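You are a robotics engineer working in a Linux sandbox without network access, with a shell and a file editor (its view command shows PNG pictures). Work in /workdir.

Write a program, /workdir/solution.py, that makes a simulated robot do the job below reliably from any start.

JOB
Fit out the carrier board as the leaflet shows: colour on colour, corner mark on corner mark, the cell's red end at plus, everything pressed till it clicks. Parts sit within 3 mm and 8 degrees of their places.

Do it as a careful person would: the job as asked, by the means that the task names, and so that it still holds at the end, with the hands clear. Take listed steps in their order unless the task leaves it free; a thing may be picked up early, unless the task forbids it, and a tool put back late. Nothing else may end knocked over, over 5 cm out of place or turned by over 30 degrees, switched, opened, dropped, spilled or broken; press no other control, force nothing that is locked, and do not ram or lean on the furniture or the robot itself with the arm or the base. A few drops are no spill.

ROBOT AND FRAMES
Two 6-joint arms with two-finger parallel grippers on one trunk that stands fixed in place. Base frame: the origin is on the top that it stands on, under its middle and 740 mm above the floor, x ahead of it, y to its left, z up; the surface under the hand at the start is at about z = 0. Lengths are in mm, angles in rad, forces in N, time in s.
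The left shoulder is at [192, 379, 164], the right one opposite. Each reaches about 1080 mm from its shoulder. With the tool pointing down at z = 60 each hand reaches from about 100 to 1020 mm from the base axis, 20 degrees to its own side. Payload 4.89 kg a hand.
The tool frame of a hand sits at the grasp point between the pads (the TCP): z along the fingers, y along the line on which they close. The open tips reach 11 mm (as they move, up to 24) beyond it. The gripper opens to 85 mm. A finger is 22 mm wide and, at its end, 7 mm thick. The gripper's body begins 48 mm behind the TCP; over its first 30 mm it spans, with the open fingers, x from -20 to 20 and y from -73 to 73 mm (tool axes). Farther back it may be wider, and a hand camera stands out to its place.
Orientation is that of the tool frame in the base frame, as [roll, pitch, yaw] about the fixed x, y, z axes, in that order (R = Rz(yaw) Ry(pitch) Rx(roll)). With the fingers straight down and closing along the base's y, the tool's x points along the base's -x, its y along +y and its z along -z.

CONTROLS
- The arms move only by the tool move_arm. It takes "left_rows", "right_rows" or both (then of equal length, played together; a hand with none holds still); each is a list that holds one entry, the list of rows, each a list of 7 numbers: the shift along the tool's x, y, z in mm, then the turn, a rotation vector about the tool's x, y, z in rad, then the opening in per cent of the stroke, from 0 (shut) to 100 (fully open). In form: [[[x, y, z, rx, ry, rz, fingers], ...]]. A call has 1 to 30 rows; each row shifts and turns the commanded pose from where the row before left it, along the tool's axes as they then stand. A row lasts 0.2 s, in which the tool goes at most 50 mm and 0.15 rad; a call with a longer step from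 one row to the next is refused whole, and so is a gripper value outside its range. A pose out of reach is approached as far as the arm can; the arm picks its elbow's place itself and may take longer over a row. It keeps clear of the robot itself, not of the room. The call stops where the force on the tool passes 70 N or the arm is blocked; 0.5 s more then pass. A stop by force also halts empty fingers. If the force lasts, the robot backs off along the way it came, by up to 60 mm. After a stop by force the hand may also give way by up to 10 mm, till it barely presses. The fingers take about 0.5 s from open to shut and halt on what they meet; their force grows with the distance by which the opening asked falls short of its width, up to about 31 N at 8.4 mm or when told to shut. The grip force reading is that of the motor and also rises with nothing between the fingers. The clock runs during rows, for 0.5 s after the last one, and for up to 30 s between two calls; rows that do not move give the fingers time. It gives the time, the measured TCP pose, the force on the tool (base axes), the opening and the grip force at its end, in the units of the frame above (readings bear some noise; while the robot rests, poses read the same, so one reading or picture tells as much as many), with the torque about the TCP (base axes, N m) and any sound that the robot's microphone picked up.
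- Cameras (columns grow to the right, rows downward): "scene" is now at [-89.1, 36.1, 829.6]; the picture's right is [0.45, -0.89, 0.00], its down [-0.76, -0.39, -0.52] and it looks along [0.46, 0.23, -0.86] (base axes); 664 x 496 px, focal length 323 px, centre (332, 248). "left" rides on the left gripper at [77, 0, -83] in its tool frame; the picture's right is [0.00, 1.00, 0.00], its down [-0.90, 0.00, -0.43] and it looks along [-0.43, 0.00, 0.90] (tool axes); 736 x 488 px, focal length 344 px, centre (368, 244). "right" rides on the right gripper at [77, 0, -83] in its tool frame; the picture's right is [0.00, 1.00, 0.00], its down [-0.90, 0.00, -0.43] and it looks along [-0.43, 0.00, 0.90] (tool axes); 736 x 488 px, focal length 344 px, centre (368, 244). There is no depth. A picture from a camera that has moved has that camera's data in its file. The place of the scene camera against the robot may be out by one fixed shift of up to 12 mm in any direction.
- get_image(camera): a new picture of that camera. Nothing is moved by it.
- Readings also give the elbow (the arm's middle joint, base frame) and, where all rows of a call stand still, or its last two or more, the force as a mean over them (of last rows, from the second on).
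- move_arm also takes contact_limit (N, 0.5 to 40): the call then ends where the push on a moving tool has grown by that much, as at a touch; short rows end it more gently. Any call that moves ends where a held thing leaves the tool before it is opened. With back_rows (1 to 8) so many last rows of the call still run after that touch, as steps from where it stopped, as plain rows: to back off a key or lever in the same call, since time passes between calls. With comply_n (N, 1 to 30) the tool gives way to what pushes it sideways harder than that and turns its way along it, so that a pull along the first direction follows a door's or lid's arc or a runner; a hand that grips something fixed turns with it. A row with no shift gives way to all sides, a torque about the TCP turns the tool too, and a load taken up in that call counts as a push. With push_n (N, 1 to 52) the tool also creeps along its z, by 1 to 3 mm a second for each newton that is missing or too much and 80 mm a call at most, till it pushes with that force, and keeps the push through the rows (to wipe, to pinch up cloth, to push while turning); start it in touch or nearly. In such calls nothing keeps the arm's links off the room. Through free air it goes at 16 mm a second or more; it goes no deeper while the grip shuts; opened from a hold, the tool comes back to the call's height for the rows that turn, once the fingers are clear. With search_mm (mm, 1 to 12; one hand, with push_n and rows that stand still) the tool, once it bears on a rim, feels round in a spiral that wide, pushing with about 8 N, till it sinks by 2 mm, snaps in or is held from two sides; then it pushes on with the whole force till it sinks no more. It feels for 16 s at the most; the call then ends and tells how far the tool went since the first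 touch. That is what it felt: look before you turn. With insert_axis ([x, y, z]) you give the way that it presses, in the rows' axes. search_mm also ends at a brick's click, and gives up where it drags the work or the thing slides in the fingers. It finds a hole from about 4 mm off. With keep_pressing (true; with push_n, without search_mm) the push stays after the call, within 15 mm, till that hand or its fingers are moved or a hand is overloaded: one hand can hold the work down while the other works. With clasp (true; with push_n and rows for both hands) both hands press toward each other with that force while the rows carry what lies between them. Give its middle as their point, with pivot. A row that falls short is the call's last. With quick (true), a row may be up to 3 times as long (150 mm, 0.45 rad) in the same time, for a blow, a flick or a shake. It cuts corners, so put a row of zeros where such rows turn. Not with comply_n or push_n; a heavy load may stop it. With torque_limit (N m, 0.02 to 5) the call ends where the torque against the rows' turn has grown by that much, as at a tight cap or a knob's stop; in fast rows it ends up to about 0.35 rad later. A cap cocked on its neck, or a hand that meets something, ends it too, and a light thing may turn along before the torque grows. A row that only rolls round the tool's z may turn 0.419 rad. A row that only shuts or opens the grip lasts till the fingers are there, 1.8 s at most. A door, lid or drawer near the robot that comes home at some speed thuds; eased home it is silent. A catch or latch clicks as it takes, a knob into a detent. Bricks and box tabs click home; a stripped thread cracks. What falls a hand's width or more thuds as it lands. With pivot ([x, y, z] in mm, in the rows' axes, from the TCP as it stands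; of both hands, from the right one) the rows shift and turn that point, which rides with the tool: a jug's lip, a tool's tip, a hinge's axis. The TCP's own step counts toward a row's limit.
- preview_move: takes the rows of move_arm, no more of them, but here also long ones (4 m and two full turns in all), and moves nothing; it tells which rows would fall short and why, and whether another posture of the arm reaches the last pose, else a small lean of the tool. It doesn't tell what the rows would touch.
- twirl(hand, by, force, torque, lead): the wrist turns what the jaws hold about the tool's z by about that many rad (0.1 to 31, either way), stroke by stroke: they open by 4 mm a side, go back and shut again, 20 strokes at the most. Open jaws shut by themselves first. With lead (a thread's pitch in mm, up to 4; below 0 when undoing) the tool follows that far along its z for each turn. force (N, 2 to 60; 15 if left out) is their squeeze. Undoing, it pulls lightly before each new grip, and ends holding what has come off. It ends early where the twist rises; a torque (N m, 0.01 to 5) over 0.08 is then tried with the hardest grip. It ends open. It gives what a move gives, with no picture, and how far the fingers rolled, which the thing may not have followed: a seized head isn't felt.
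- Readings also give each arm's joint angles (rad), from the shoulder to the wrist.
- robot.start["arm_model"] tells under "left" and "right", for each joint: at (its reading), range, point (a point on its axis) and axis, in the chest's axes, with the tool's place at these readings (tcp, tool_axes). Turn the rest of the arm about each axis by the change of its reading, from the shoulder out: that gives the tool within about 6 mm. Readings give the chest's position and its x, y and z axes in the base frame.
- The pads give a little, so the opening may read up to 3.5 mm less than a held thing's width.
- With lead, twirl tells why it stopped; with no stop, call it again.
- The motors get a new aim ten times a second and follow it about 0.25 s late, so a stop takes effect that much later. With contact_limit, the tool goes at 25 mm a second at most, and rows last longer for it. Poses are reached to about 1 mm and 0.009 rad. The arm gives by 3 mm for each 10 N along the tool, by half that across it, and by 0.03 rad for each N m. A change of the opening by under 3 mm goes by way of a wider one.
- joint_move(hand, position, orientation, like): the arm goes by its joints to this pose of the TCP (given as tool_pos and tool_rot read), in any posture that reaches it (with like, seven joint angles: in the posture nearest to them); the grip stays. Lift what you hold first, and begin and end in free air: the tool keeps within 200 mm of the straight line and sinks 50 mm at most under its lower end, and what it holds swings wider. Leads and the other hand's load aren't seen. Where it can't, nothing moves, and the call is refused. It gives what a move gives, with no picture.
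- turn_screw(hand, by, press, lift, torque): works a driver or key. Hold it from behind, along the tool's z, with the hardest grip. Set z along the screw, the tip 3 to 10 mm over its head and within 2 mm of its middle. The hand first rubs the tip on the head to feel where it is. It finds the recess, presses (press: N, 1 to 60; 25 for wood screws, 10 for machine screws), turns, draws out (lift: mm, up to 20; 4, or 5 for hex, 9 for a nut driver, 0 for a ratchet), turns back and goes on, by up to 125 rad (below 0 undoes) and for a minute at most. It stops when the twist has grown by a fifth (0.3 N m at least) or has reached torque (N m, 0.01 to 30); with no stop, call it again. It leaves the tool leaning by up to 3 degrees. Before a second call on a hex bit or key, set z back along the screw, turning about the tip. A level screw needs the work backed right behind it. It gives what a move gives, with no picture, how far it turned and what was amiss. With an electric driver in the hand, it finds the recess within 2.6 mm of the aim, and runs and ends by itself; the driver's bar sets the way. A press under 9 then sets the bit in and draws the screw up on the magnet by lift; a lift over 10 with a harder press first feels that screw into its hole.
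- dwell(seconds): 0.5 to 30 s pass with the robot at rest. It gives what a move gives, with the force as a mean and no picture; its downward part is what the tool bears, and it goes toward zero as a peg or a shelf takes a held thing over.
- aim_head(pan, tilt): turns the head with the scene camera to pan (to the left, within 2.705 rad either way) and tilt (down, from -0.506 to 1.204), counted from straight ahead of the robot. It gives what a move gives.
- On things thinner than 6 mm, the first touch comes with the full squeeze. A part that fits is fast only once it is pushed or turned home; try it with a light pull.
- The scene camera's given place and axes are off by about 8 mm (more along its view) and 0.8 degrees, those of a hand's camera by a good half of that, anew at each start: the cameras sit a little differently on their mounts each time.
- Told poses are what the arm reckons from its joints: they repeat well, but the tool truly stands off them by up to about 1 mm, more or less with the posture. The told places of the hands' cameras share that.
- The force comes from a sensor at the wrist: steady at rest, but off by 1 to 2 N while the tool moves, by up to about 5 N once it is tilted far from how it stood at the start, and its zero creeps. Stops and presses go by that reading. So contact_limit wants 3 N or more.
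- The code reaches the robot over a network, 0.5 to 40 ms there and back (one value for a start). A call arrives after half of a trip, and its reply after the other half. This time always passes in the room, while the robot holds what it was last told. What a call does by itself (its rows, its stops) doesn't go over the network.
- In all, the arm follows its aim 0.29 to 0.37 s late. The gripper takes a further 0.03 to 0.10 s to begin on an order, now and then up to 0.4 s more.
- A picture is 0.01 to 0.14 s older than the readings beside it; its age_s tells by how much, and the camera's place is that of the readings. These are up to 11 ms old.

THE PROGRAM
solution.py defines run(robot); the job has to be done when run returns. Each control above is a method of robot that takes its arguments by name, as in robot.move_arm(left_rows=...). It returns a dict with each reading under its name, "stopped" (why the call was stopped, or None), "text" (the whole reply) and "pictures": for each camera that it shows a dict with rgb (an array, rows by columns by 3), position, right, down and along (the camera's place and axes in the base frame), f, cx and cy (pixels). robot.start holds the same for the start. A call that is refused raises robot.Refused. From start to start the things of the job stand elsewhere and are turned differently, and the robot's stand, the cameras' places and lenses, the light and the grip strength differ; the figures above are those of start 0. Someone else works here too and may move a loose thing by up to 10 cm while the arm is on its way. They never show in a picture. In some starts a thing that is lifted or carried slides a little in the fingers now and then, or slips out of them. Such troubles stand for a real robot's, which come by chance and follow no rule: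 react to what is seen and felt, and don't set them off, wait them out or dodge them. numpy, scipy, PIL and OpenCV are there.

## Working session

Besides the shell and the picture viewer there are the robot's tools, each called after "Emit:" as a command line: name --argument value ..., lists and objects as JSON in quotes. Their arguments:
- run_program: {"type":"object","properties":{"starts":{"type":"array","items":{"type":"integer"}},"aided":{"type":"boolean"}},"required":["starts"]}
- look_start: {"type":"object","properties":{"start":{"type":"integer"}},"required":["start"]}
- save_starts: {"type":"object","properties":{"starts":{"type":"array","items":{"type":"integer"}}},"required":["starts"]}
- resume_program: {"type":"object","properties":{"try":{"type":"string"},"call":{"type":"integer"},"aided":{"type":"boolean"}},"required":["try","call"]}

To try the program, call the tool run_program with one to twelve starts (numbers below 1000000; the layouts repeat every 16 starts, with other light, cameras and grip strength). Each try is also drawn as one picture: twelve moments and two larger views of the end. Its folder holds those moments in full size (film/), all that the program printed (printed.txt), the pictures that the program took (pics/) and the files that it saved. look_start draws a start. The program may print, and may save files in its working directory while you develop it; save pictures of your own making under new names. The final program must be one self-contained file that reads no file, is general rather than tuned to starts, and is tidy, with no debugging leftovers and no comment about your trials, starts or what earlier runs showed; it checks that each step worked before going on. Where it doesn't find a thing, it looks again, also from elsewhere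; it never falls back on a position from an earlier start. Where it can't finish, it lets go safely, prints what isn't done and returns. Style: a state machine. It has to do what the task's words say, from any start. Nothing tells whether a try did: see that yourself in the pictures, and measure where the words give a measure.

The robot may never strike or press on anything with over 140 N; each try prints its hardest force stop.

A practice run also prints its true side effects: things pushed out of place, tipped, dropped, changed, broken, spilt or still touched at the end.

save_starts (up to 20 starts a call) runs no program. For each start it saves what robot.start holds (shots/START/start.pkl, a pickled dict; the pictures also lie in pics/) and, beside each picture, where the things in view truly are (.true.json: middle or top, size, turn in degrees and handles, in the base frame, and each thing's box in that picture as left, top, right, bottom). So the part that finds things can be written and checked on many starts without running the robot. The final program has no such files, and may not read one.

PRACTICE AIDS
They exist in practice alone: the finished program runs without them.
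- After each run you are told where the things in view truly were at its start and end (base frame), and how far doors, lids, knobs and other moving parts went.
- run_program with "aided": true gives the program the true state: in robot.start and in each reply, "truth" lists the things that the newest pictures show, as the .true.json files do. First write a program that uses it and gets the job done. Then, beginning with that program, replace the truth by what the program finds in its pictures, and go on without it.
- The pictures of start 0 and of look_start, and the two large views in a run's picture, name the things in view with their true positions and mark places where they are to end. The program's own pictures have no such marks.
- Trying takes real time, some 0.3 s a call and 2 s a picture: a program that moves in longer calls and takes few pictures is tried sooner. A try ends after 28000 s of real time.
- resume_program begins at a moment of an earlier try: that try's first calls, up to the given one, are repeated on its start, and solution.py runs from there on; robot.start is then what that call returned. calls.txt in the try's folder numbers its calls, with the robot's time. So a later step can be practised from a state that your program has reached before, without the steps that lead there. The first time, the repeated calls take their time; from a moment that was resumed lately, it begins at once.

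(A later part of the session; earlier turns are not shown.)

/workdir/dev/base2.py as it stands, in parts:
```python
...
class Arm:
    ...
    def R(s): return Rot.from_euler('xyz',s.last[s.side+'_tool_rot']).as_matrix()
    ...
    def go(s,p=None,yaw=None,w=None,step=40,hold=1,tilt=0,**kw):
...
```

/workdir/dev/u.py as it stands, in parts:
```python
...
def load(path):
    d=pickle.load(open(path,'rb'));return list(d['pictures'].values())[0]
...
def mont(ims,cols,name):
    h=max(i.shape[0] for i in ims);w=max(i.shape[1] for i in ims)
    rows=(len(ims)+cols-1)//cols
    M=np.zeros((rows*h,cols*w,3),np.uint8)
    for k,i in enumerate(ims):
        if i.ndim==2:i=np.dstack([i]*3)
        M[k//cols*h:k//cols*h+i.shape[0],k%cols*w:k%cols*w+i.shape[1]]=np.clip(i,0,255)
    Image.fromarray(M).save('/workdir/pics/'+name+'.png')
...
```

```bash
mkdir -p /workdir/src && cd /workdir/src && cat > 10_base.py <<'E'
"""Fit out the carrier board as its leaflet shows.

The file has five layers: shapes of the things, vision (finding those shapes in pictures), the arms
(kinematics, clearance, paths), grasp planning, and the state machine that does the job.
Lengths are in mm, angles in rad, forces in N.
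"""
import itertools
from dataclasses import dataclass, field

import cv2
import numpy as np
from numpy.lib.stride_tricks import sliding_window_view
from scipy.spatial.transform import Rotation

PI = np.pi
X, Y, Z = np.eye(3)


# ---------------------------------------------------------------------------------------------
# Geometry
# ---------------------------------------------------------------------------------------------

def norm(v):
    return np.linalg.norm(v, axis=-1)


def unit(v):
    return v / np.maximum(norm(v), 1e-9)[..., None]


def dot(a, b):
    return (a * b).sum(-1)


def wrap(angle):
    return (angle + PI) % (2 * PI) - PI


def turn(rotvec):
    return Rotation.from_rotvec(rotvec).as_matrix()


def rotvec(matrix):
    return Rotation.from_matrix(matrix).as_rotvec()


def swing(a, b):
    """The smallest rotation that takes unit vector a to unit vector b."""
    axis = np.cross(a, b)
    angle = np.arctan2(norm(axis), a @ b)
    if norm(axis) < 1e-6:
        axis = np.cross(a, Y if abs(a[1]) < 0.9 else X)
    return turn(unit(axis) * angle)


def sphere_points(count):
    """Unit vectors spread evenly over the sphere."""
    index = np.arange(count)
    z = 1 - (2 * index + 1) / count
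    angle = index * PI * (3 - 5 ** 0.5)
    return np.column_stack([np.sqrt(1 - z * z) * np.cos(angle), np.sqrt(1 - z * z) * np.sin(angle), z])


def box_distance(points, low, high):
    """Signed distance of points from an axis-aligned box."""
    gap = np.maximum(np.asarray(low) - points, points - np.asarray(high))
    return norm(np.maximum(gap, 0)) + np.minimum(gap.max(-1), 0)


class Pose:
    """A rigid placement: rotation R, then shift p."""

    def __init__(self, R=np.eye(3), p=(0, 0, 0)):
        self.R = np.asarray(R, float)
        self.p = np.asarray(p, float)

    @staticmethod
    def flat(x, y, z, yaw=0.0):
        return Pose(turn(Z * yaw), (x, y, z))

    def __call__(self, points):
        return np.asarray(points, float) @ self.R.T + self.p

    def __matmul__(self, other):
        return Pose(self.R @ other.R, self(other.p))

    def local(self, points):
        return (np.asarray(points, float) - self.p) @ self.R

    def shifted(self, shift):
        return Pose(self.R, self.p + shift)

    def turned(self, rotation, about):
        return Pose(rotation @ self.R, about + rotation @ (self.p - about))

    @property
    def inverse(self):
        return Pose(self.R.T, -self.p @ self.R)

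    @property
    def yaw(self):
        return np.arctan2(self.R[1, 0], self.R[0, 0])

    @property
    def tilt(self):
        return np.arccos(np.clip(self.R[2, 2], -1, 1))


E
cat > 20_shapes.py <<'E'
# ---------------------------------------------------------------------------------------------
# Shapes of the things
# ---------------------------------------------------------------------------------------------

# Each paint: its usual colour in a picture, and the least and greatest brightness relative to that.
PAINTS = {
    'teal': ((25, 125, 118), 0.3, 1.9),
    'blue': ((35, 72, 155), 0.25, 1.9),
    'purple': ((92, 45, 140), 0.25, 1.9),
    'red': ((175, 38, 38), 0.25, 1.7),
    'yellow': ((205, 165, 30), 0.25, 1.5),
    'orange': ((210, 102, 42), 0.25, 1.5),
    'green': ((62, 150, 75), 0.2, 1.8),
    'resist': ((35, 105, 58), 0.3, 1.9),
    'black': ((28, 28, 28), 0.0, 2.2),
    'grey': ((112, 112, 116), 0.4, 1.7),
    'silver': ((170, 170, 170), 0.35, 1.5),
    'white': ((220, 220, 215), 0.55, 1.2),
    'beige': ((180, 170, 152), 0.5, 1.4),
}
PAINT_NAMES = list(PAINTS)
PAINT_RGB = np.array([paint[0] for paint in PAINTS.values()], np.float32)
BACKGROUND = -1


@dataclass
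class Prism:
    """A convex outline (anticlockwise) drawn out along z, and then placed."""
    outline: np.ndarray
    low: float
    high: float
    paint: str
    smooth: bool = False
    place: Pose = Pose()

    def planes(self):
        """Outward normals and offsets of the faces."""
        ring = np.column_stack([self.outline, np.full(len(self.outline), self.low)])
        normals = np.vstack([unit(np.cross(np.roll(ring, -1, 0) - ring, Z)), Z, -Z]) @ self.place.R.T
        return normals, dot(normals, self.place(np.vstack([ring, Z * self.high, Z * self.low])))

    def edges(self):
        """Each edge as its two ends, the normals of its two faces and whether it is sharp."""
        normals = self.planes()[0]
        count = len(self.outline)
        bottom, top = (self.place(np.column_stack([self.outline, np.full(count, z)]))
                       for z in (self.low, self.high))
        for i in range(count):
            j = (i + 1) % count
            yield top[i], top[j], normals[i], normals[-2], True
            if self.high - self.low > 0.2:
                yield bottom[i], bottom[j], normals[i], normals[-1], True
                yield bottom[j], top[j], normals[i], normals[j], not self.smooth


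def box(x, y, width, length, low, high, paint, place=Pose()):
    corners = np.array([[-1, -1], [1, -1], [1, 1], [-1, 1]]) * [width / 2, length / 2]
    return Prism(corners + [x, y], low, high, paint, False, place)


def drum(x, y, diameter, low, high, paint, place=Pose()):
    angle = np.arange(20) * PI / 10
    ring = np.column_stack([np.cos(angle), np.sin(angle)]) * diameter / 2 * 1.01
    return Prism(ring + [x, y], low, high, paint, True, place)


def corner_mark(x, y, leg, z, paint):
    return Prism(np.array([[x, y], [x, y - leg], [x + leg, y]]), z, z + 0.06, paint)


class Shape:
    """A thing made of prisms, with sample points along their edges."""
    SIDES = sphere_points(200)
    SAMPLES = 80

    def __init__(self, prisms, spacing=1.5, axis=None, detail=20):
        self.prisms = prisms
        self.axis = axis            # of a round thing, else None
        self.detail = detail        # its radius in pixels when it is searched for
        self.paint = np.array([PAINT_NAMES.index(prism.paint) for prism in prisms])
        planes = [prism.planes() for prism in prisms]
        self.normals = np.vstack([normals for normals, _ in planes]).astype(np.float32)
        self.offsets = np.concatenate([offsets for _, offsets in planes]).astype(np.float32)
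        self.first_plane = np.cumsum([0] + [len(offsets) for _, offsets in planes[:-1]])
        samples = []
        for index, prism in enumerate(prisms):
            for a, b, face1, face2, sharp in prism.edges():
                count = max(1, round(norm(b - a) / spacing))
                samples += [(a + (b - a) * (k + 0.5) / count, unit(b - a), face1, face2, sharp, index)
                            for k in range(count)]
        self.points, self.tangents, self.face1, self.face2, self.sharp, self.owner = map(np.array, zip(*samples))
        self.low, self.high = self.points.min(0), self.points.max(0)
        self.centre = (self.low + self.high) / 2
        self.radius = norm(self.points - self.centre).max()
        self._templates = {}

    def cast(self, eye, targets):
        """Follow rays from the eye through the targets: distance to the first hit, and its paint."""
        slope = unit(targets - eye).astype(np.float32) @ self.normals.T
        slope[slope == 0] = 1e-12
        reach = (self.offsets - self.normals @ eye.astype(np.float32)) / slope
        enter = np.maximum.reduceat(np.where(slope < 0, reach, -np.inf), self.first_plane, axis=1)
        leave = np.minimum.reduceat(np.where(slope > 0, reach, np.inf), self.first_plane, axis=1)
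        enter[(enter > leave) | (leave < 0)] = np.inf
        distance = enter.min(1)
        return distance, np.where(np.isfinite(distance), self.paint[enter.argmin(1)], BACKGROUND)

    def visible_edges(self, eye):
        """Edge samples seen from the eye: their indices, a direction across each, the paints on both sides."""
        sight = self.points - eye
        front1, front2 = dot(self.face1, sight) < 0, dot(self.face2, sight) < 0
        index = np.flatnonzero((front1 != front2) | (front1 & front2 & self.sharp))
        index = index[self.cast(eye, self.points[index])[0] > norm(sight[index]) - 0.4]
        across = unit(np.cross(self.tangents[index], sight[index]))
        ahead, behind = (self.cast(eye, self.points[index] + step * across)[1] for step in (0.45, -0.45))
        return index, across, ahead, behind

    def template(self, side):
        """What is seen from one of SIDES: edge points, their tangents, face points, their paints."""
        if side not in self._templates:
            rng = np.random.default_rng(side)
            eye = self.centre + self.SIDES[side] * self.radius * 10
            index, _, ahead, behind = self.visible_edges(eye)
            index = np.resize(rng.permutation(index[ahead != behind]), self.SAMPLES)
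            frame = swing(Z, self.SIDES[side])
            targets = self.centre + rng.uniform(-1, 1, (1500, 2)) @ frame[:, :2].T * self.radius
            distance, paint = self.cast(eye, targets)
            hit = np.flatnonzero(paint != BACKGROUND)
            weight = np.bincount(paint[hit])[paint[hit]] ** -0.5
            hit = rng.choice(hit, self.SAMPLES, p=weight / weight.sum())
            faces = eye + unit(targets[hit] - eye) * distance[hit, None]
            self._templates[side] = self.points[index], self.tangents[index], faces, paint[hit]
        return self._templates[side]


@dataclass(eq=False)
class Kind:
    """A sort of part. Its shape stands upright on z = 0, turned as it sits on the board."""
    name: str
    shape: Shape
    seat: float         # height of its foot above the board when it is home
    entry: float        # the same when it first meets its socket
    hold: tuple         # lowest and highest level at which the fingers can bear on it
    tips: tuple         # levels for the fingertips, the best first
    push: float         # a force that is enough to click it home


PCB_LOW, PCB_TOP = 8.5, 10.1
BOARD_TOP = 18.0


def module(name, paint, width, length, *fittings):
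    mark = 'black' if paint in ('yellow', 'white') else 'white'
    prisms = [box(0, 0, width, length, PCB_LOW, PCB_TOP, paint),
              box(3 - width / 2, 0, 4, length - 5, 0, PCB_LOW, 'black'),
              box(width / 2 - 3, 0, 4, length - 10, 0, PCB_LOW, 'black'),
              corner_mark(0.4 - width / 2, length / 2 - 0.4, 6.8, PCB_TOP, mark), *fittings]
    return Kind(name, Shape(prisms), 0.4, 8.0, (PCB_LOW, PCB_TOP), (5.5, 7.0, 3.5), 26)


def chip(y, width, length, top, paint):
    return box(0, y, width, length, PCB_TOP, top, paint)


def cap(paint):
    shape = Shape([drum(0, 0, 14, 0, 10, paint), drum(0, 0, 6, -0.05, 0, 'black')], axis=Z)
    return Kind(paint + ' cap', shape, 4.4, 9.5, (0, 10), (2.5, 4.5, 6.5), 15)


def terminal_block():
    front = Pose(turn(X * PI / 2))
    prisms = [box(0, 0, 21, 13, 8, 20, 'green'), box(0, 0, 19, 8, 0, 8, 'green')]
    for x in (-7.5, -2.5, 2.5, 7.5):
        prisms += [drum(x, 0, 3.6, 20, 20.1, 'silver'), box(x, 13, 3.2, 4, 6.5, 6.6, 'black', front)]
    return Kind('terminal block', Shape(prisms), 0.6, 8.0, (8, 20), (11, 13.5, 16), 13)


def cell():
    lying = Pose(turn(Y * PI / 2), Z * 7)
    prisms = [drum(0, 0, 14, -25, 14, 'blue', lying), drum(0, 0, 14, 14, 24, 'red', lying),
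              drum(0, 0, 5, 24, 25, 'silver', lying)]
    return Kind('cell', Shape(prisms, axis=X), 4.3, 11.0, (6, 8), (3, 4.5), 23)


DISPLAY = module('display', 'blue', 42, 46, drum(0, 0, 32, PCB_TOP, 13, 'black'))
PROCESSOR = module('processor', 'black', 30, 52, chip(6, 18, 22, 13, 'silver'), chip(-23, 8, 6.5, 13, 'silver'))
RADIO = module('radio', 'teal', 24, 36, chip(6, 13, 15, 13, 'silver'))
PULSE = module('pulse sensor', 'red', 22, 30, chip(0, 8, 11, 12, 'black'))
MOTION = module('motion sensor', 'purple', 22, 24, chip(3, 6, 6, 12, 'black'))
BUZZER = module('buzzer', 'grey', 22, 22, drum(0, 0, 12, PCB_TOP, 19, 'black'))
MOTOR = module('motor', 'orange', 22, 28, drum(0, 0, 10, PCB_TOP, 13.5, 'silver'))
CLOCK = module('clock', 'yellow', 26, 26, chip(3, 6, 7, 12, 'black'), chip(-6, 8, 3.5, 13.5, 'silver'))
CHARGER = module('charger', 'white', 24, 32, chip(3, 6, 6, 12, 'black'), chip(-13, 8, 6.5, 13, 'silver'))
TERMINAL = terminal_block()
KNOB = Kind('knob', Shape([drum(0, 0, 18, 0, 16, 'silver'), drum(0, 0, 6, -0.05, 0, 'black')], axis=Z),
            6.7, 19.0, (0, 16), (5, 8, 11), 11)
CELL = cell()

# The leaflet's steps in their order: each part with its place on the board.
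STEPS = [(DISPLAY, 12, 52), (PROCESSOR, -52, 50), (RADIO, -106, 52),
         (PULSE, 116, 52), (MOTION, 70, 52),
         (BUZZER, 116, -6), (MOTOR, 74, -6), (CLOCK, 30, -6), (CHARGER, -106, -6),
         (TERMINAL, -114, -62), (TERMINAL, -76, -62),
         (KNOB, -32, -62), (KNOB, 6, -62),
         (cap('green'), 120, -62), (cap('blue'), 94, -62), (cap('yellow'), 68, -62), (cap('red'), 42, -62),
         (CELL, -38, -6)]


def socket(kind, x, y):
    """What the bare board has at a part's place."""
    paint = kind.shape.prisms[0].paint
    width, length, _ = kind.shape.high - kind.shape.low
    if kind is TERMINAL:
        return [box(x, y, 23.5, 12.5, 0, 8, 'green'), box(x, y, 19.5, 8.5, 8, 8.05, 'black')]
    if kind is KNOB:
        return [box(x, y, 13, 13, 0, 6, 'silver'), drum(x, y, 6, 6, 19, 'silver')]
    if kind is CELL:
        clips = [box(x + dx, y + dy, 8, 2.4, 4, 15, 'black') for dx in (-19, 19) for dy in (-8.6, 8.6)]
        return [box(x, y, 58, 20, 0, 4, 'black'), box(x - 29, y, 4, 20, 0, 17, 'black'),
                box(x + 29, y, 4, 20, 0, 17, 'red'), *clips]
    if kind.shape.axis is not None:
        return [drum(x, y, 22, 0, 0.02, 'white'), drum(x, y, 20.8, 0, 0.04, paint),
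                box(x, y, 12, 12, 0, 4, 'black'), drum(x, y, 5.5, 4, 9.5, 'white')]
    length = np.ptp(kind.shape.prisms[0].outline[:, 1])
    return [box(x, y, width + 6, length + 6, 0, 0.02, 'white'), box(x, y, width + 4.8, length + 4.8, 0, 0.04, paint),
            corner_mark(x - width / 2 - 6.2, y + length / 2 + 6.2, 9.2, 0, 'white'),
            box(x + 3 - width / 2, y, 8, length, 0, 8, 'black'),
            box(x - 3 + width / 2, y, 8, length - 5, 0, 8, 'black')]


def board_shape(fitted):
    """The carrier board, its origin in the middle of its top, with the parts of these steps on it."""
    prisms = [box(0, 0, 278, 174, -1.6, 0, 'resist'), box(0, 0, 290, 186, -BOARD_TOP, -10, 'silver')]
    for kind, x, y in STEPS:
        prisms += socket(kind, x, y)
    for kind, x, y in fitted:
        home = Pose.flat(x, y, kind.seat)
        prisms += [Prism(p.outline, p.low, p.high, p.paint, p.smooth, home @ p.place) for p in kind.shape.prisms]
    return Shape(prisms, spacing=4, detail=50)


E
cat > 30_vision.py <<'E'
# ---------------------------------------------------------------------------------------------
# Vision
# ---------------------------------------------------------------------------------------------

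@dataclass
class Lens:
    """What has been learnt about a camera: how it sits on its mount, and its colour balance."""
    mount: Pose = Pose()
    balance: np.ndarray = field(default_factory=lambda: np.ones(3, np.float32))


class View:
    """A picture, with the place of the camera that took it."""

    def __init__(self, picture, lens, hidden=None):
        axes = np.column_stack([picture['right'], picture['down'], picture['along']])
        self.told = Pose(turn(rotvec(axes)), picture['position'])
        self.lens = lens
        self.rgb = np.ascontiguousarray(picture['rgb'], np.uint8)
        self.f = picture['f']
        self.middle = np.array([picture['cx'], picture['cy']]) - 0.5
        self.hidden = np.zeros(self.rgb.shape[:2], np.uint8) if hidden is None else hidden

    @property
    def camera(self):
        return self.told @ self.lens.mount

    @property
    def image(self):
        return self.rgb * self.lens.balance

    def project(self, points):
        local = self.camera.local(points)
        return local[..., :2] / np.maximum(local[..., 2:], 1e-3) * self.f + self.middle

    def ground(self, pixels, z):
        """Where the lines of sight through these pixels meet the level z."""
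        camera = self.camera
        rays = (np.asarray(pixels) - self.middle) / self.f @ camera.R[:, :2].T + camera.R[:, 2]
        return camera.p + rays * (z - camera.p[2]) / np.minimum(rays[..., 2:], -1e-3)

    def shows(self, points, margin=4):
        """Which points lie within the picture and not behind the camera's own fingers."""
        size = np.array(self.hidden.shape[::-1])
        pixels = self.project(points)
        inside = ((pixels >= margin) & (pixels < size - 1 - margin)).all(-1)
        column, row = np.clip(pixels + 0.5, 0, size - 1).astype(int).T
        return inside & (self.hidden[row, column].T == 0)

    def sample(self, pixels, image=None):
        pixels = np.asarray(pixels, np.float32)
        return cv2.remap(self.image if image is None else image, pixels[..., 0], pixels[..., 1],
                         cv2.INTER_LINEAR, borderMode=cv2.BORDER_REPLICATE)


def likeness(colours, paint):
    """How well colours match a paint, from 0 to 1, allowing for light, shade and sheen."""
    rgb, (_, least, most) = PAINT_RGB[paint], PAINTS[PAINT_NAMES[paint]]
    best = 0
    for sheen in (0, 0.25):
        tone = rgb + sheen * (rgb.max() - rgb)
        gain = np.clip(colours @ tone / (tone @ tone), least, most)
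        miss = norm(colours - gain[..., None] * tone) / (7 + 0.1 * norm(colours))
        best = np.maximum(best, 1 / (1 + miss ** 4))
    return best


def contrast(change, colours):
    """A change of colour as the strength of an edge, from 0 to 1."""
    level = (change / (4 + 0.035 * norm(colours))) ** 2
    return level / (1 + level)


def search(shape, view, around, reach, rotations, floor=None, keep=4):
    """Match templates of the shape near a point. Gives the best (score, pose) pairs.

    With a floor the shape is taken to rest on that level, else to have its middle at the point's level.
    """
    bins = 8
    eye = view.camera.p
    distance = norm(around - eye)
    frame = swing(Z, unit(around - eye))
    scale = shape.detail / shape.radius
    shifts, extent = int(np.ceil(reach * scale)), int(shape.detail * 1.3)
    span = np.arange(-shifts - extent, shifts + extent + 1) / scale
    plane = around + span[None, :, None] * frame[:, 0] + span[:, None, None] * frame[:, 1]
    coarser = view.f / distance / scale
    image = cv2.GaussianBlur(view.image, (0, 0), 0.4 * coarser) if coarser > 1.5 else view.image
    patch = view.sample(view.project(plane), image)

    gx, gy = (cv2.Sobel(patch, cv2.CV_32F, dx, 1 - dx, scale=0.125 / min(1, coarser)) for dx in (1, 0))
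    heading = 0.5 * np.arctan2(2 * dot(gx, gy), dot(gx, gx) - dot(gy, gy))
    strength = contrast(np.sqrt(dot(gx, gx) + dot(gy, gy)), patch)
    maps = [cv2.GaussianBlur(cv2.dilate(strength * np.cos(heading - k * PI / bins) ** 6, None), (0, 0), 0.8)
            for k in range(bins)]
    maps += [likeness(patch, paint) if paint in shape.paint else 0 * strength for paint in range(len(PAINTS))]
    maps = (np.where(view.shows(plane, 1), maps, 0.3) * 255).astype(np.uint8)
    windows = sliding_window_view(maps, (2 * shifts + 1,) * 2, axis=(1, 2))

    def pixels(points, rotation):
        local = (points - shape.centre) @ rotation.T @ frame
        return local[:, :2] * scale * distance / (distance + local[:, 2:])

    found = []
    for rotation in rotations:
        edges, tangents, faces, paints = shape.template(int(np.argmax(Shape.SIDES @ (-frame[:, 2] @ rotation))))
        along = tangents @ rotation.T @ frame
        layer = np.round(np.arctan2(along[:, 0], -along[:, 1]) * bins / PI).astype(int) % bins
        spots = np.clip(np.round(pixels(np.vstack([edges, faces]), rotation)).astype(int) + extent, 0, 2 * extent)
        total = windows[np.concatenate([layer, bins + paints]), spots[:, 1], spots[:, 0]].sum(0, dtype=np.uint16)
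        row, column = divmod(int(total.argmax()), total.shape[1])
        found.append((total[row, column] / (510 * Shape.SAMPLES), rotation, plane[row + extent, column + extent]))

    best = []
    for score, rotation, spot in sorted(found, key=lambda item: -item[0]):
        if len(best) == keep:
            break
        if all(angle_between(shape, rotation, pose.R) > 0.6 for _, pose in best):
            level = around[2] if floor is None else floor - ((shape.points - shape.centre) @ rotation[2]).min()
            centre = eye + (spot - eye) * (level - eye[2]) / (spot[2] - eye[2])
            best.append((score, Pose(rotation, centre - rotation @ shape.centre)))
    return best


def angle_between(shape, a, b):
    """The angle between two rotations of a shape; a round shape's spin does not count."""
    cosine = (np.trace(a.T @ b) - 1) / 2 if shape.axis is None else (a @ shape.axis) @ (b @ shape.axis)
    return np.arccos(np.clip(cosine, -1, 1))


def upright_rotations(shape):
    count = 1 if shape.axis is Z else int(2.4 * shape.detail)
    return turn(np.arange(count)[:, None] * Z * 2 * PI / count)


def all_rotations(shape):
    if shape.axis is not None:
        return np.array([swing(shape.axis, direction) for direction in sphere_points(500)])
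    tilts = [swing(up, Z) for up in [*np.eye(3), *-np.eye(3), *sphere_points(90)]]
    return np.array([spin @ tilt for spin in turn(np.arange(30)[:, None] * Z * PI / 15) for tilt in tilts])


class Outline:
    """The edges of a shape that a view should show, to be matched with those in the picture."""

    def __init__(self, shape, pose, view, use=None):
        self.view = view
        index, across, ahead, behind = shape.visible_edges(pose.local(view.camera.p))
        keep = view.shows(pose(shape.points[index]))
        if use is not None:
            keep &= use(pose(shape.points[index]))
        self.index, self.across, ahead, behind = index[keep], across[keep], ahead[keep], behind[keep]
        self.points, self.tangents = shape.points[self.index], shape.tangents[self.index]
        self.known = (ahead != behind) & (ahead != BACKGROUND) & (behind != BACKGROUND)
        self.change = unit(PAINT_RGB[ahead] - PAINT_RGB[behind])
        self.trust = np.where(ahead == behind, 0.3, 1.0)
        self.image = cv2.GaussianBlur(view.image, (0, 0), 0.6)

    def match(self, pose, reach):
        """For each sample: its place, the pixels gained per mm of shift, the pixels to go, the edge's strength."""
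        view, points = self.view, pose(self.points)
        if not len(points):
            return points, points, np.zeros(0), np.zeros(0)
        pixels = view.project(points)
        along = unit(view.project(pose(self.points + 0.1 * self.tangents)) - pixels)
        normal = along[:, ::-1] * [1, -1]
        normal *= np.sign(dot(normal, view.project(pose(self.points + 0.1 * self.across)) - pixels))[:, None]
        steps = np.arange(-np.ceil(2 * reach) - 3, np.ceil(2 * reach) + 4) / 2
        line = pixels[:, None] + steps[:, None] * normal[:, None]
        profile = sum(view.sample(line + side * along[:, None], self.image) for side in (-1, 0, 1)) / 3
        change, steps = (profile[:, 4:] - profile[:, :-4]) / 2, steps[2:-2]
        size = np.where(self.known[:, None], np.maximum(dot(change, self.change[:, None]), 0), norm(change))
        before, here, after, steps = size[:, :-2], size[:, 1:-1], size[:, 2:], steps[1:-1]
        strength = contrast(here, profile[:, 3:-3]) * (here >= before) * (here > after)
        pick = np.arange(len(points)), (strength * here ** 0.3 / (1 + (steps / reach) ** 2 * 2)).argmax(1)
        bend = np.maximum(2 * here[pick] - before[pick] - after[pick], 1e-6)
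        miss = steps[pick[1]] + np.clip(0.25 * (after[pick] - before[pick]) / bend, -0.25, 0.25)
        camera = view.camera
        local = camera.local(points)
        gain = np.column_stack([normal, -dot(normal, local[:, :2]) / local[:, 2]]) * view.f / local[:, 2:]
        return points, gain @ camera.R.T, miss, strength[pick]

    def equations(self, pose, reach):
        """The matches as weighted equations: places, gains and pixels to go."""
        points, gain, miss, strength = self.match(pose, reach)
        weight = np.sqrt(self.trust * strength) / (1 + (miss / (0.45 * reach)) ** 2)
        return points, gain * weight[:, None], miss * weight

    def support(self, pose):
        """How much of the outline the picture bears out, and how much there is of it."""
        _, _, miss, strength = self.match(pose, 2)
        return (self.trust * np.minimum(1, strength * 2.5) / (1 + (miss / 1.2) ** 4)).sum(), self.trust.sum()


def slack(shift, rotation, axes=np.eye(3)):
    """How far a fit may leave its first guess: spreads along and about the given axes, as weights."""
    spread = np.concatenate([np.broadcast_to(shift, 3), np.broadcast_to(rotation, 3)])
    return np.kron(np.eye(2), axes.T) / spread[:, None]


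FREE = slack(10, 0.5)
UPRIGHT = slack((10, 10, 3), (1e-4, 1e-4, 0.5))
SLIDING = slack((30, 30, 1e-3), (1e-5, 1e-5, 0.5))


def refine(shape, guess, views, freedom, reaches=(6, 3, 2), use=None):
    """Move a pose till the shape's edges lie on those in the pictures."""
    pose = guess
    for reach in reaches:
        outlines = [Outline(shape, pose, view, use) for view in views]
        for _ in range(3):
            centre = pose(shape.centre)
            rows = [freedom]
            misses = [freedom @ np.concatenate([guess(shape.centre) - centre, rotvec(guess.R @ pose.R.T)])]
            for outline in outlines:
                points, gain, miss = outline.equations(pose, reach)
                rows.append(np.hstack([gain, np.cross(points - centre, gain)]))
                misses.append(miss)
            step = np.linalg.lstsq(np.vstack(rows), np.concatenate(misses), rcond=None)[0]
            pose = pose.turned(turn(step[3:]), centre).shifted(step[:3])
    return pose


def agreement(shape, pose, views, use=None):
    """How well pictures bear out a pose, from 0 to 1: edges where they should be, paints as they should be."""
    scores = []
    for view in views:
        found, expected = Outline(shape, pose, view, use).support(pose)
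        eye = pose.local(view.camera.p)
        span = np.linspace(-1, 1, 40) * shape.radius
        targets = shape.centre + np.array(list(itertools.product(span, span))) @ swing(Z, unit(eye - shape.centre))[:, :2].T
        distance, paints = shape.cast(eye, targets)
        seen = (paints != BACKGROUND) & view.shows(pose(targets))
        if expected < 8 or not seen.any():
            return 0.0
        colours, paints = view.sample(view.project(pose(targets[seen]))[None])[0], paints[seen]
        present, areas = np.unique(paints, return_counts=True)
        match = np.average([likeness(colours[paints == paint], paint).mean() for paint in present], weights=areas ** 0.5)
        scores.append(found / expected * match)
    return float(np.mean(scores))


E
cat > ../dev/lib.py <<'E'
import glob,pickle,sys,time
for f in sorted(glob.glob('/workdir/src/[0-9]*.py')): exec(compile(open(f).read(),f,'exec'),globals())
from u import mont
def draw(im,view,shape,pose,s=1,o=(0,0),col=(0,255,0)):
    ol=Outline(shape,pose,view)
    for q,t in zip(view.project(pose(ol.points)),ol.trust):
        q=(q-o)*s;cv2.circle(im,(int(round(q[0])),int(round(q[1]))),1,col if t>.5 else (255,0,255),-1)
def crop(view,shape,pose,n=330,k=1.4,dots=True):
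    c=pose(shape.centre);uv=view.project(c);r=shape.radius*k*view.f/view.camera.local(c)[2];s=n/2/r;o=uv-r
    im=cv2.warpAffine(view.rgb,np.array([[s,0,-s*o[0]],[0,s,-s*o[1]]]),(n,n),flags=cv2.INTER_CUBIC)
    if dots:draw(im,view,shape,pose,s,o)
    return im
KINDS=list(dict.fromkeys(k for k,_,_ in STEPS))
NAMES={'blue disp':'display','black pro':'processor','teal radi':'radio','red pulse':'pulse sensor','purple mo':'motion sensor','grey buzz':'buzzer','orange vi':'motor','yellow cl':'clock','white cha':'charger','green ter':'terminal block','knurled s':'knob','green but':'green cap','blue butt':'blue cap','yellow bu':'yellow cap','red butto':'red cap','blue lith':'cell'}
def kind_of(t):
    n=NAMES.get(t['name'][:9]);return next((k for k in KINDS if k.name==n),None)
E
cat > ../dev/t1.py <<'E'
from lib import *
x=pickle.load(open('cal14.pkl','rb'))[1]
L={'right':Lens(Pose(turn(x[3:6]),x[:3])),'left':Lens(Pose(turn(x[9:12]),x[6:9]))}
def V(path):
    d=pickle.load(open(path,'rb'));side=list(d['pictures'])[0];v=View(d['pictures'][side],L[side]);v.truth=d.get('truth');v.side=side;v.last=d.get('last');return v
if __name__=='__main__':
  ims=[];fits={}
  for k,kind in [('teal',RADIO),('black',PROCESSOR),('blue',DISPLAY),('purple',MOTION),('red',PULSE),('yellow',CLOCK),('orange',MOTOR),('grey',BUZZER),('term',TERMINAL),('knob',KNOB),('cell',CELL),('cell',KINDS[12])]:
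    vs=[V(f'../runs/004_start14/{k}{j}.pkl') for j in range(3)]
    t=min([t for t in vs[0].truth if kind_of(t) is kind],key=lambda t:norm(vs[0].project(np.array(t['centre']))-[368,200]))
    c=np.array(t['centre']);vs=[v for v in vs if v.shows(c[None],30)[0]]
    sh=kind.shape;t0=time.time()
    hy=search(sh,vs[0],c+[5,-4,0],15,upright_rotations(sh),floor=2);t1=time.time()
    res=[]
    for s,p in hy:
        p=refine(sh,p,vs,FREE);res.append((agreement(sh,p,vs),s,p))
    a,s,p=max(res,key=lambda r:r[0]);fits[kind.name]=(k,p.R,p.p)
    print(k,len(vs),[(round(r[1],2),round(r[0],2)) for r in res],(p(sh.centre)-c).round(1),'z',p.p[2].round(1),round(np.degrees(wrap(p.yaw-np.radians(t['yaw']))),1),round(np.degrees(p.tilt),1),'t %.2f %.2f'%(t1-t0,time.time()-t1))
    ims+=[crop(v,sh,p) for v in (vs[0],vs[-1])]
  mont(ims,6,'a');pickle.dump(fits,open('fits14.pkl','wb'))
E
cd ../dev && python t1.py 2>&1 | sed 's/np.float64//g'
```

```text
teal 3 [((0.83), 0.5), ((0.64), 0.23), ((0.56), 0.2), ((0.55), 0.17)] [ 1.6  0.4 -2.6] z 1.9 0.3 1.5 t 0.03 0.46
black 3 [((0.91), 0.62), ((0.71), 0.35), ((0.66), 0.16), ((0.65), 0.18)] [ 1.4 -1.6 -2.1] z -1.6 -0.1 1.1 t 0.02 0.45
blue 3 [((0.83), 0.33), ((0.81), 0.46), ((0.8), 0.24), ((0.73), 0.21)] [ 1.2 -0.3 -1.2] z 3.3 180.0 1.8 t 0.02 0.42
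purple 3 [((0.84), 0.62), ((0.64), 0.32), ((0.62), 0.26), ((0.62), 0.22)] [ 1.3 -0.7 -1.5] z 2.5 -0.3 2.3 t 0.02 0.35
red 3 [((0.84), 0.73), ((0.77), 0.56), ((0.62), 0.16), ((0.58), 0.15)] [ 1.  -0.9 -0.7] z -0.7 -0.6 3.0 t 0.02 0.37
yellow 2 [((0.83), 0.34), ((0.7), 0.31), ((0.64), 0.3), ((0.64), 0.14)] [ 1.6  0.1 -1.1] z -0.8 -0.4 7.5 t 0.04 0.26
orange 3 [((0.86), 0.62), ((0.82), 0.5), ((0.64), 0.2), ((0.63), 0.2)] [ 1.  -0.9 -1.7] z -1.4 0.0 1.6 t 0.02 0.36
grey 3 [((0.9), 0.68), ((0.88), 0.61), ((0.84), 0.59), ((0.84), 0.56)] [ 1.1 -1.4 -1.4] z -0.9 0.4 1.0 t 0.02 0.35
term 3 [((0.87), 0.72), ((0.83), 0.71), ((0.58), 0.2), ((0.56), 0.19)] [ 0.5  0.3 -0.6] z -0.6 0.1 0.7 t 0.03 0.38
knob 3 [((0.86), 0.65)] [ 0.7 -1.4 -5.2] z -1.1 -81.5 6.3 t 0.01 0.07
cell 3 [((0.85), 0.72), ((0.62), 0.33), ((0.43), 0.07), ((0.37), 0.06)] [ 0.3 -0.2 -0.9] z 3.1 0.1 8.2 t 0.02 0.33
cell 3 [((0.82), 0.65)] [-0.2 -0.2 -0.4] z 3.7 -112.4 4.4 t 0.02 0.09
```

View /workdir/pics/a.png

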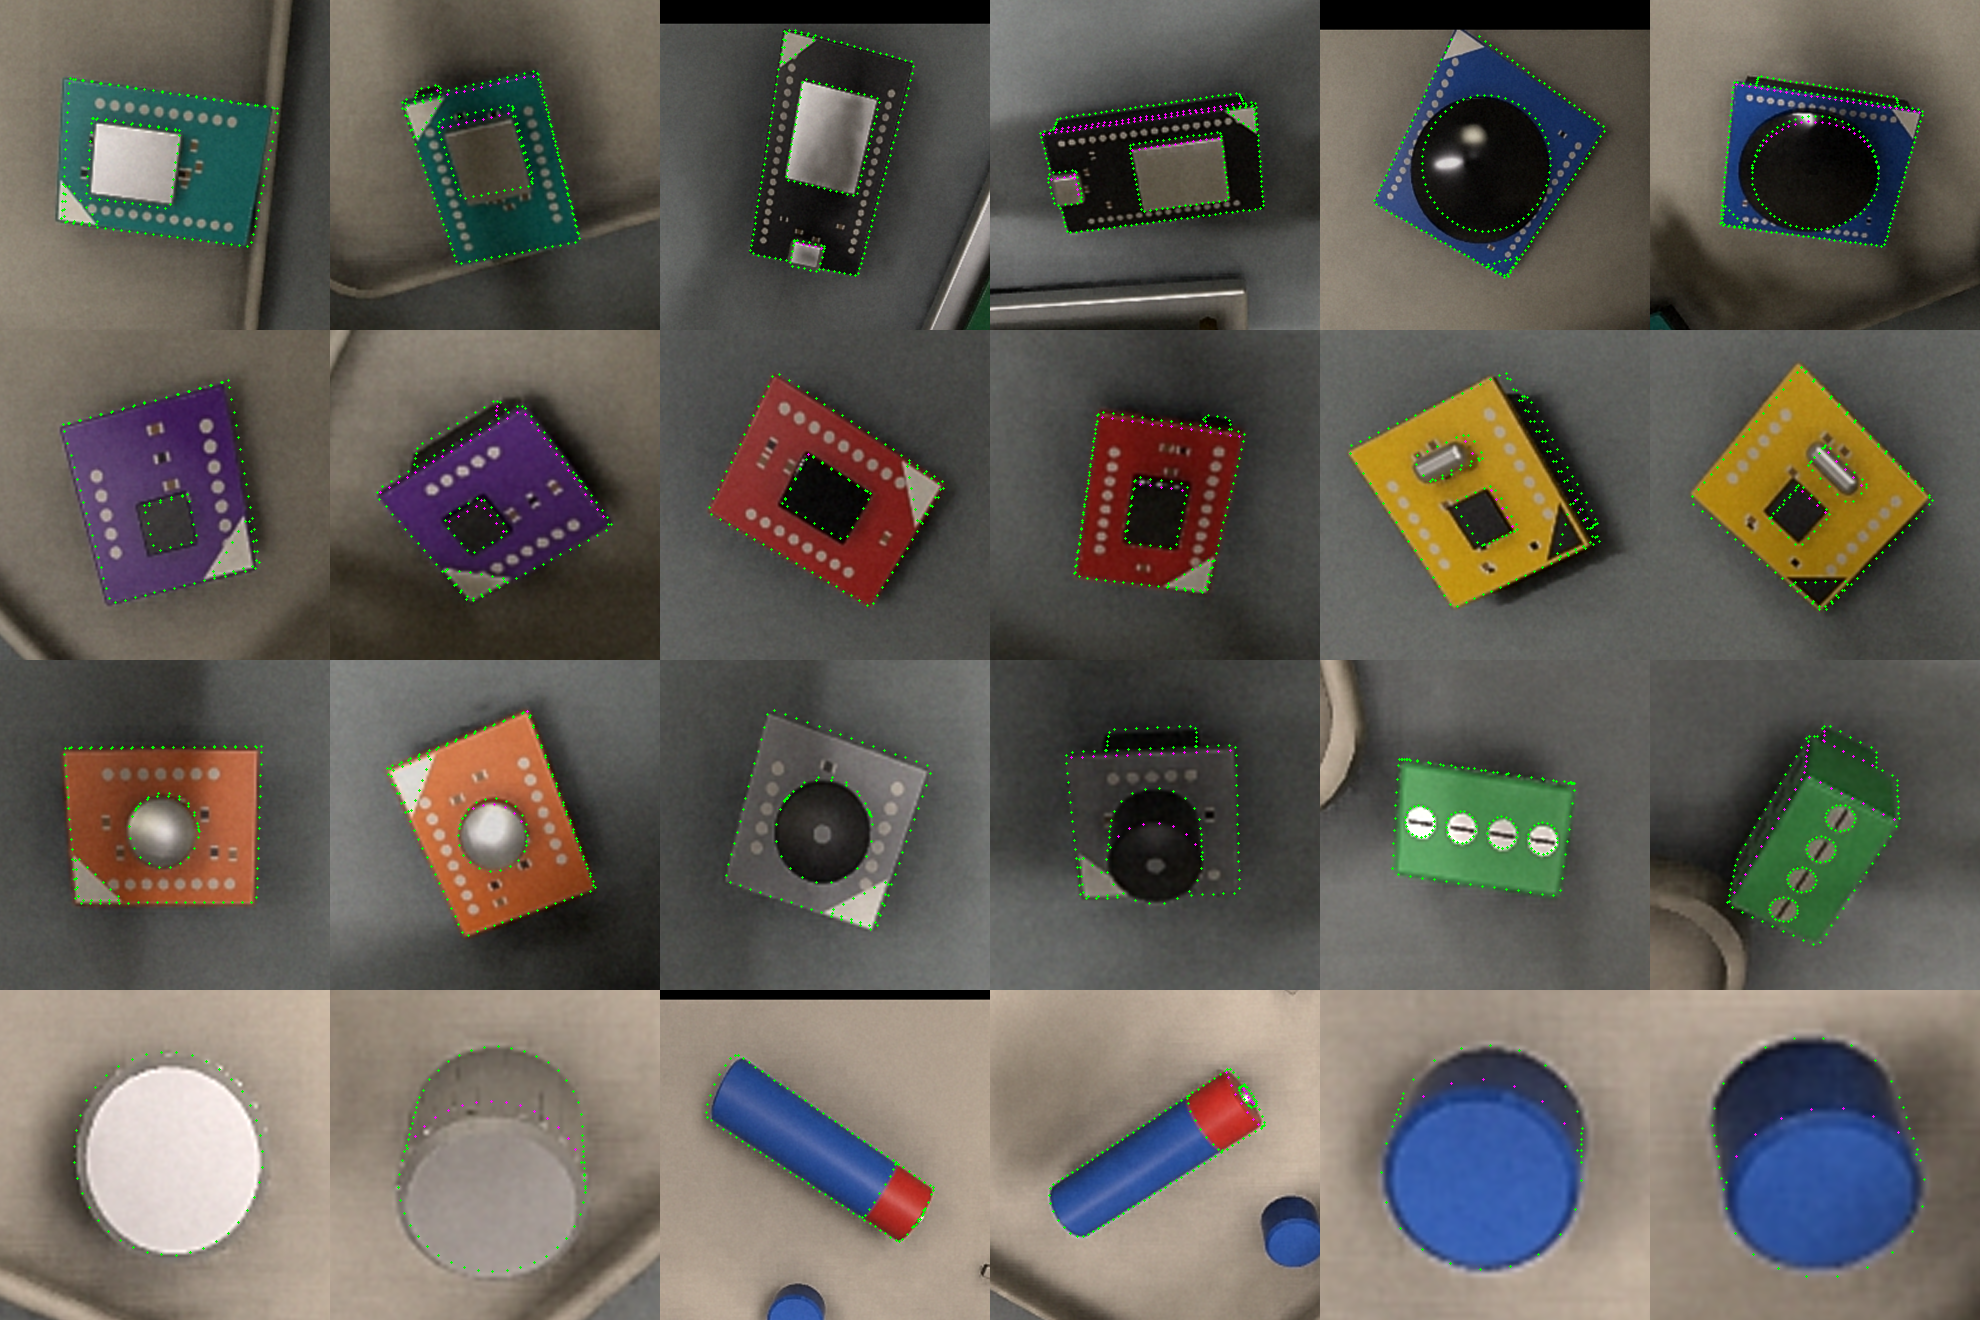

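```bash
cd /workdir/dev && cat > t2.py <<'E'
from t1 import *
import os
print(sorted(os.listdir('../runs/009_start14')))
ims=[]
def ext(w): return np.sqrt(57.15**2-(w/2-5)**2)-32.4
for n in ('gr100','gr35','gr0'):
    v=V(f'../runs/004_start14/{n}.pkl');w=v.last['right_grip_width']
    ims.append(np.clip((v.rgb/255.)**.6*255,0,255))
for n in ('purple0','red1','term0'):
    v=V(f'../runs/009_start14/{n}.pkl');ims.append(np.clip((v.rgb/255.)**.6*255,0,255))
mont(ims,2,'a')
E
python t2.py
```

```text
['black0.pkl', 'black0h.pkl', 'black1.pkl', 'black1h.pkl', 'black2.pkl', 'black2h.pkl', 'calls.txt', 'film', 'film.png', 'grey0.pkl', 'grey0h.pkl', 'grey1.pkl', 'grey1h.pkl', 'grey2.pkl', 'grey2h.pkl', 'pics', 'printed.txt', 'purple0.pkl', 'purple0h.pkl', 'purple1.pkl', 'purple1h.pkl', 'purple2.pkl', 'purple2h.pkl', 'red0.pkl', 'red0h.pkl', 'red1.pkl', 'red1h.pkl', 'red2.pkl', 'red2h.pkl', 'solution.py', 'term0.pkl', 'term0h.pkl', 'term1.pkl', 'term1h.pkl', 'term2.pkl', 'term2h.pkl', 'where.pkl']
```

View /workdir/pics/a.png

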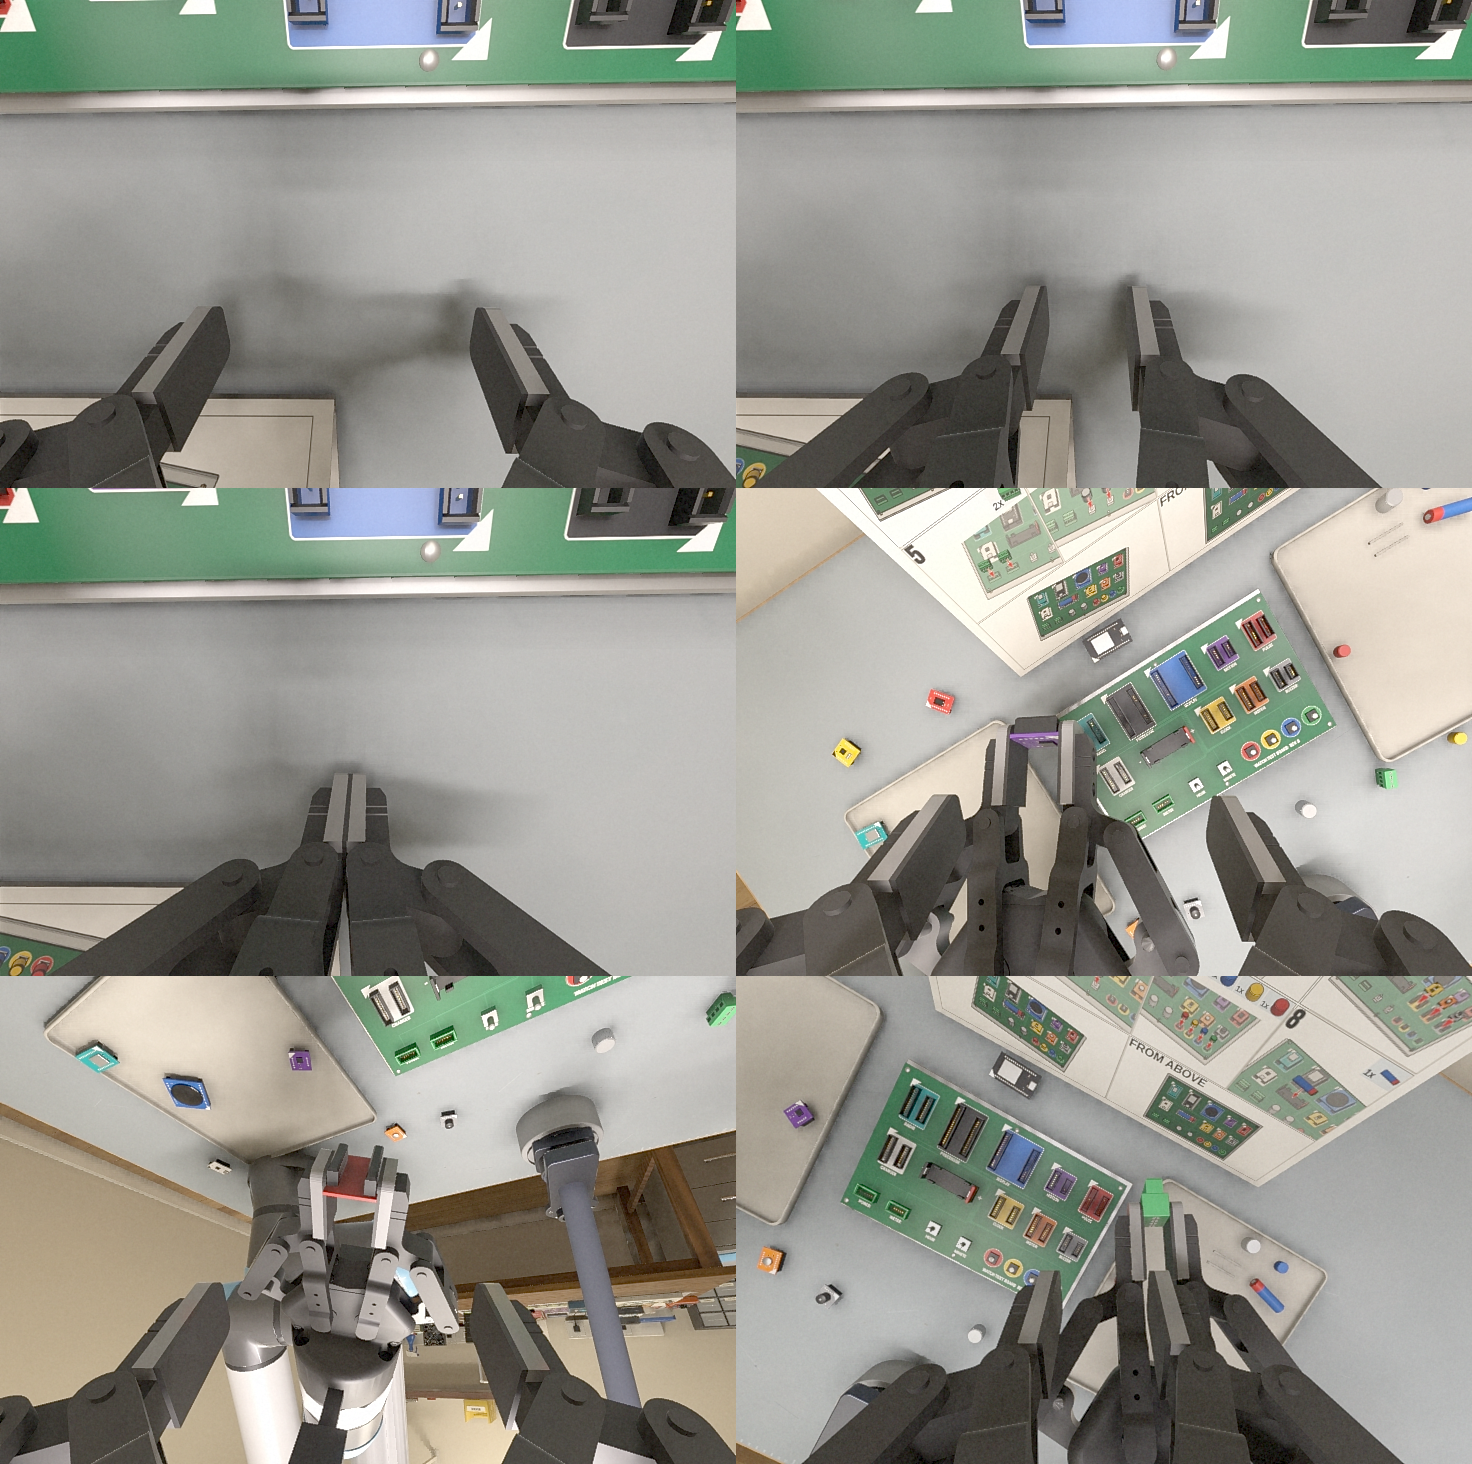

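```bash
cd /workdir && ls runs/009_start14/pics | head -8; head -5 runs/009_start14/calls.txt | cut -c1-200; python -c "
import pickle,numpy as np
for n in (0,5,14):
  d=pickle.load(open(f'shots/{n}/start.pkl','rb'));m=d['arm_model'];print(str(m['left'])[:330] if n==0 else '', d['chest position'],d['pictures']['scene']['position'],d['pictures']['scene']['f'],d['pictures']['left']['f'])
"; grep -h "meet the robot" runs/*/printed.txt | cut -c1-200 | head -3
```

```text
000_left.json
000_left.png
000_right.json
000_right.png
000_scene.json
000_scene.png
005_left.json
005_left.png
1 2.5 s move_arm
2 4.3 s move_arm
3 7.6 s move_arm
4 7.6 s get_image
5 10.8 s move_arm
{'at': [-1.26798, 0.12339, 0.0, 1.51442, 1.63939, 1.57115, -1.26851], 'range': [[-2.96706, 2.96706], [-1.65806, 1.95477], [0.0, 0.0], [0.03491, 2.86234], [-1.15192, 4.76475], [-2.96706, 2.96706], [-3.05433, 3.05433]], 'point': [[60.0, 420.0, 0.0], [191.7, 378.8, 0.0], [191.7, 378.8, 0.0], [82.3, 467.8, 421.8], [198.9, 841.2, 395 [0.0, -0.0, 163.9] [-89.1  36.1 829.6] 322.6 343.8
 [-0.1, -0.1, 164.0] [-90.5  -4.8 821.2] 342.7 343.8
 [0.0, -0.0, 164.0] [-95.2   8.7 818.1] 326.9 343.8
  ! 8.7 ["left hand out of reach, approached as far as the arm can: row 1 (row 1: the arm would meet the robot's body; short by 18.0 mm and 0.0 rad)"]
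{'stopped': None, 'text': "left hand would fall short: row 2, 3, 4 (row 2: the arm would meet the robot's body; short by 200.0 mm and 0.0 rad; no clear posture reaches the last pose from here)", 'left
  ! 25.5 ["left hand out of reach, approached as far as the arm can: row 10 (row 10: the arm would meet the robot's body;"]
```

```bash
cd /workdir/dev && cat > t3.py <<'E'
from t1 import *
ims=[]
P=Pose.flat(542,-42,0,np.radians(-88))
for n in ('leaf0','leaf1'):
    v=V(f'../runs/004_start14/{n}.pkl');im=v.rgb.copy()
    for q in v.project(P([[-210,-96,0],[210,-96,0],[-210,38,265],[210,38,265],[-210,96,0],[210,96,0]])): cv2.circle(im,tuple(np.clip(q,-9999,9999).astype(int).tolist()),4,(255,0,0),1)
    F=P@Pose(turn(X*np.radians(63.2)),(0,-96,0))
    u,w=np.meshgrid(np.arange(-230,230,.625),np.arange(300,-5,-.625));o=v.sample(v.project(F(np.dstack([u,w,0*u]))))
    ims+=[im,o]
mont(ims,2,'a')
E
python t3.py
```

```text
(no output)
```

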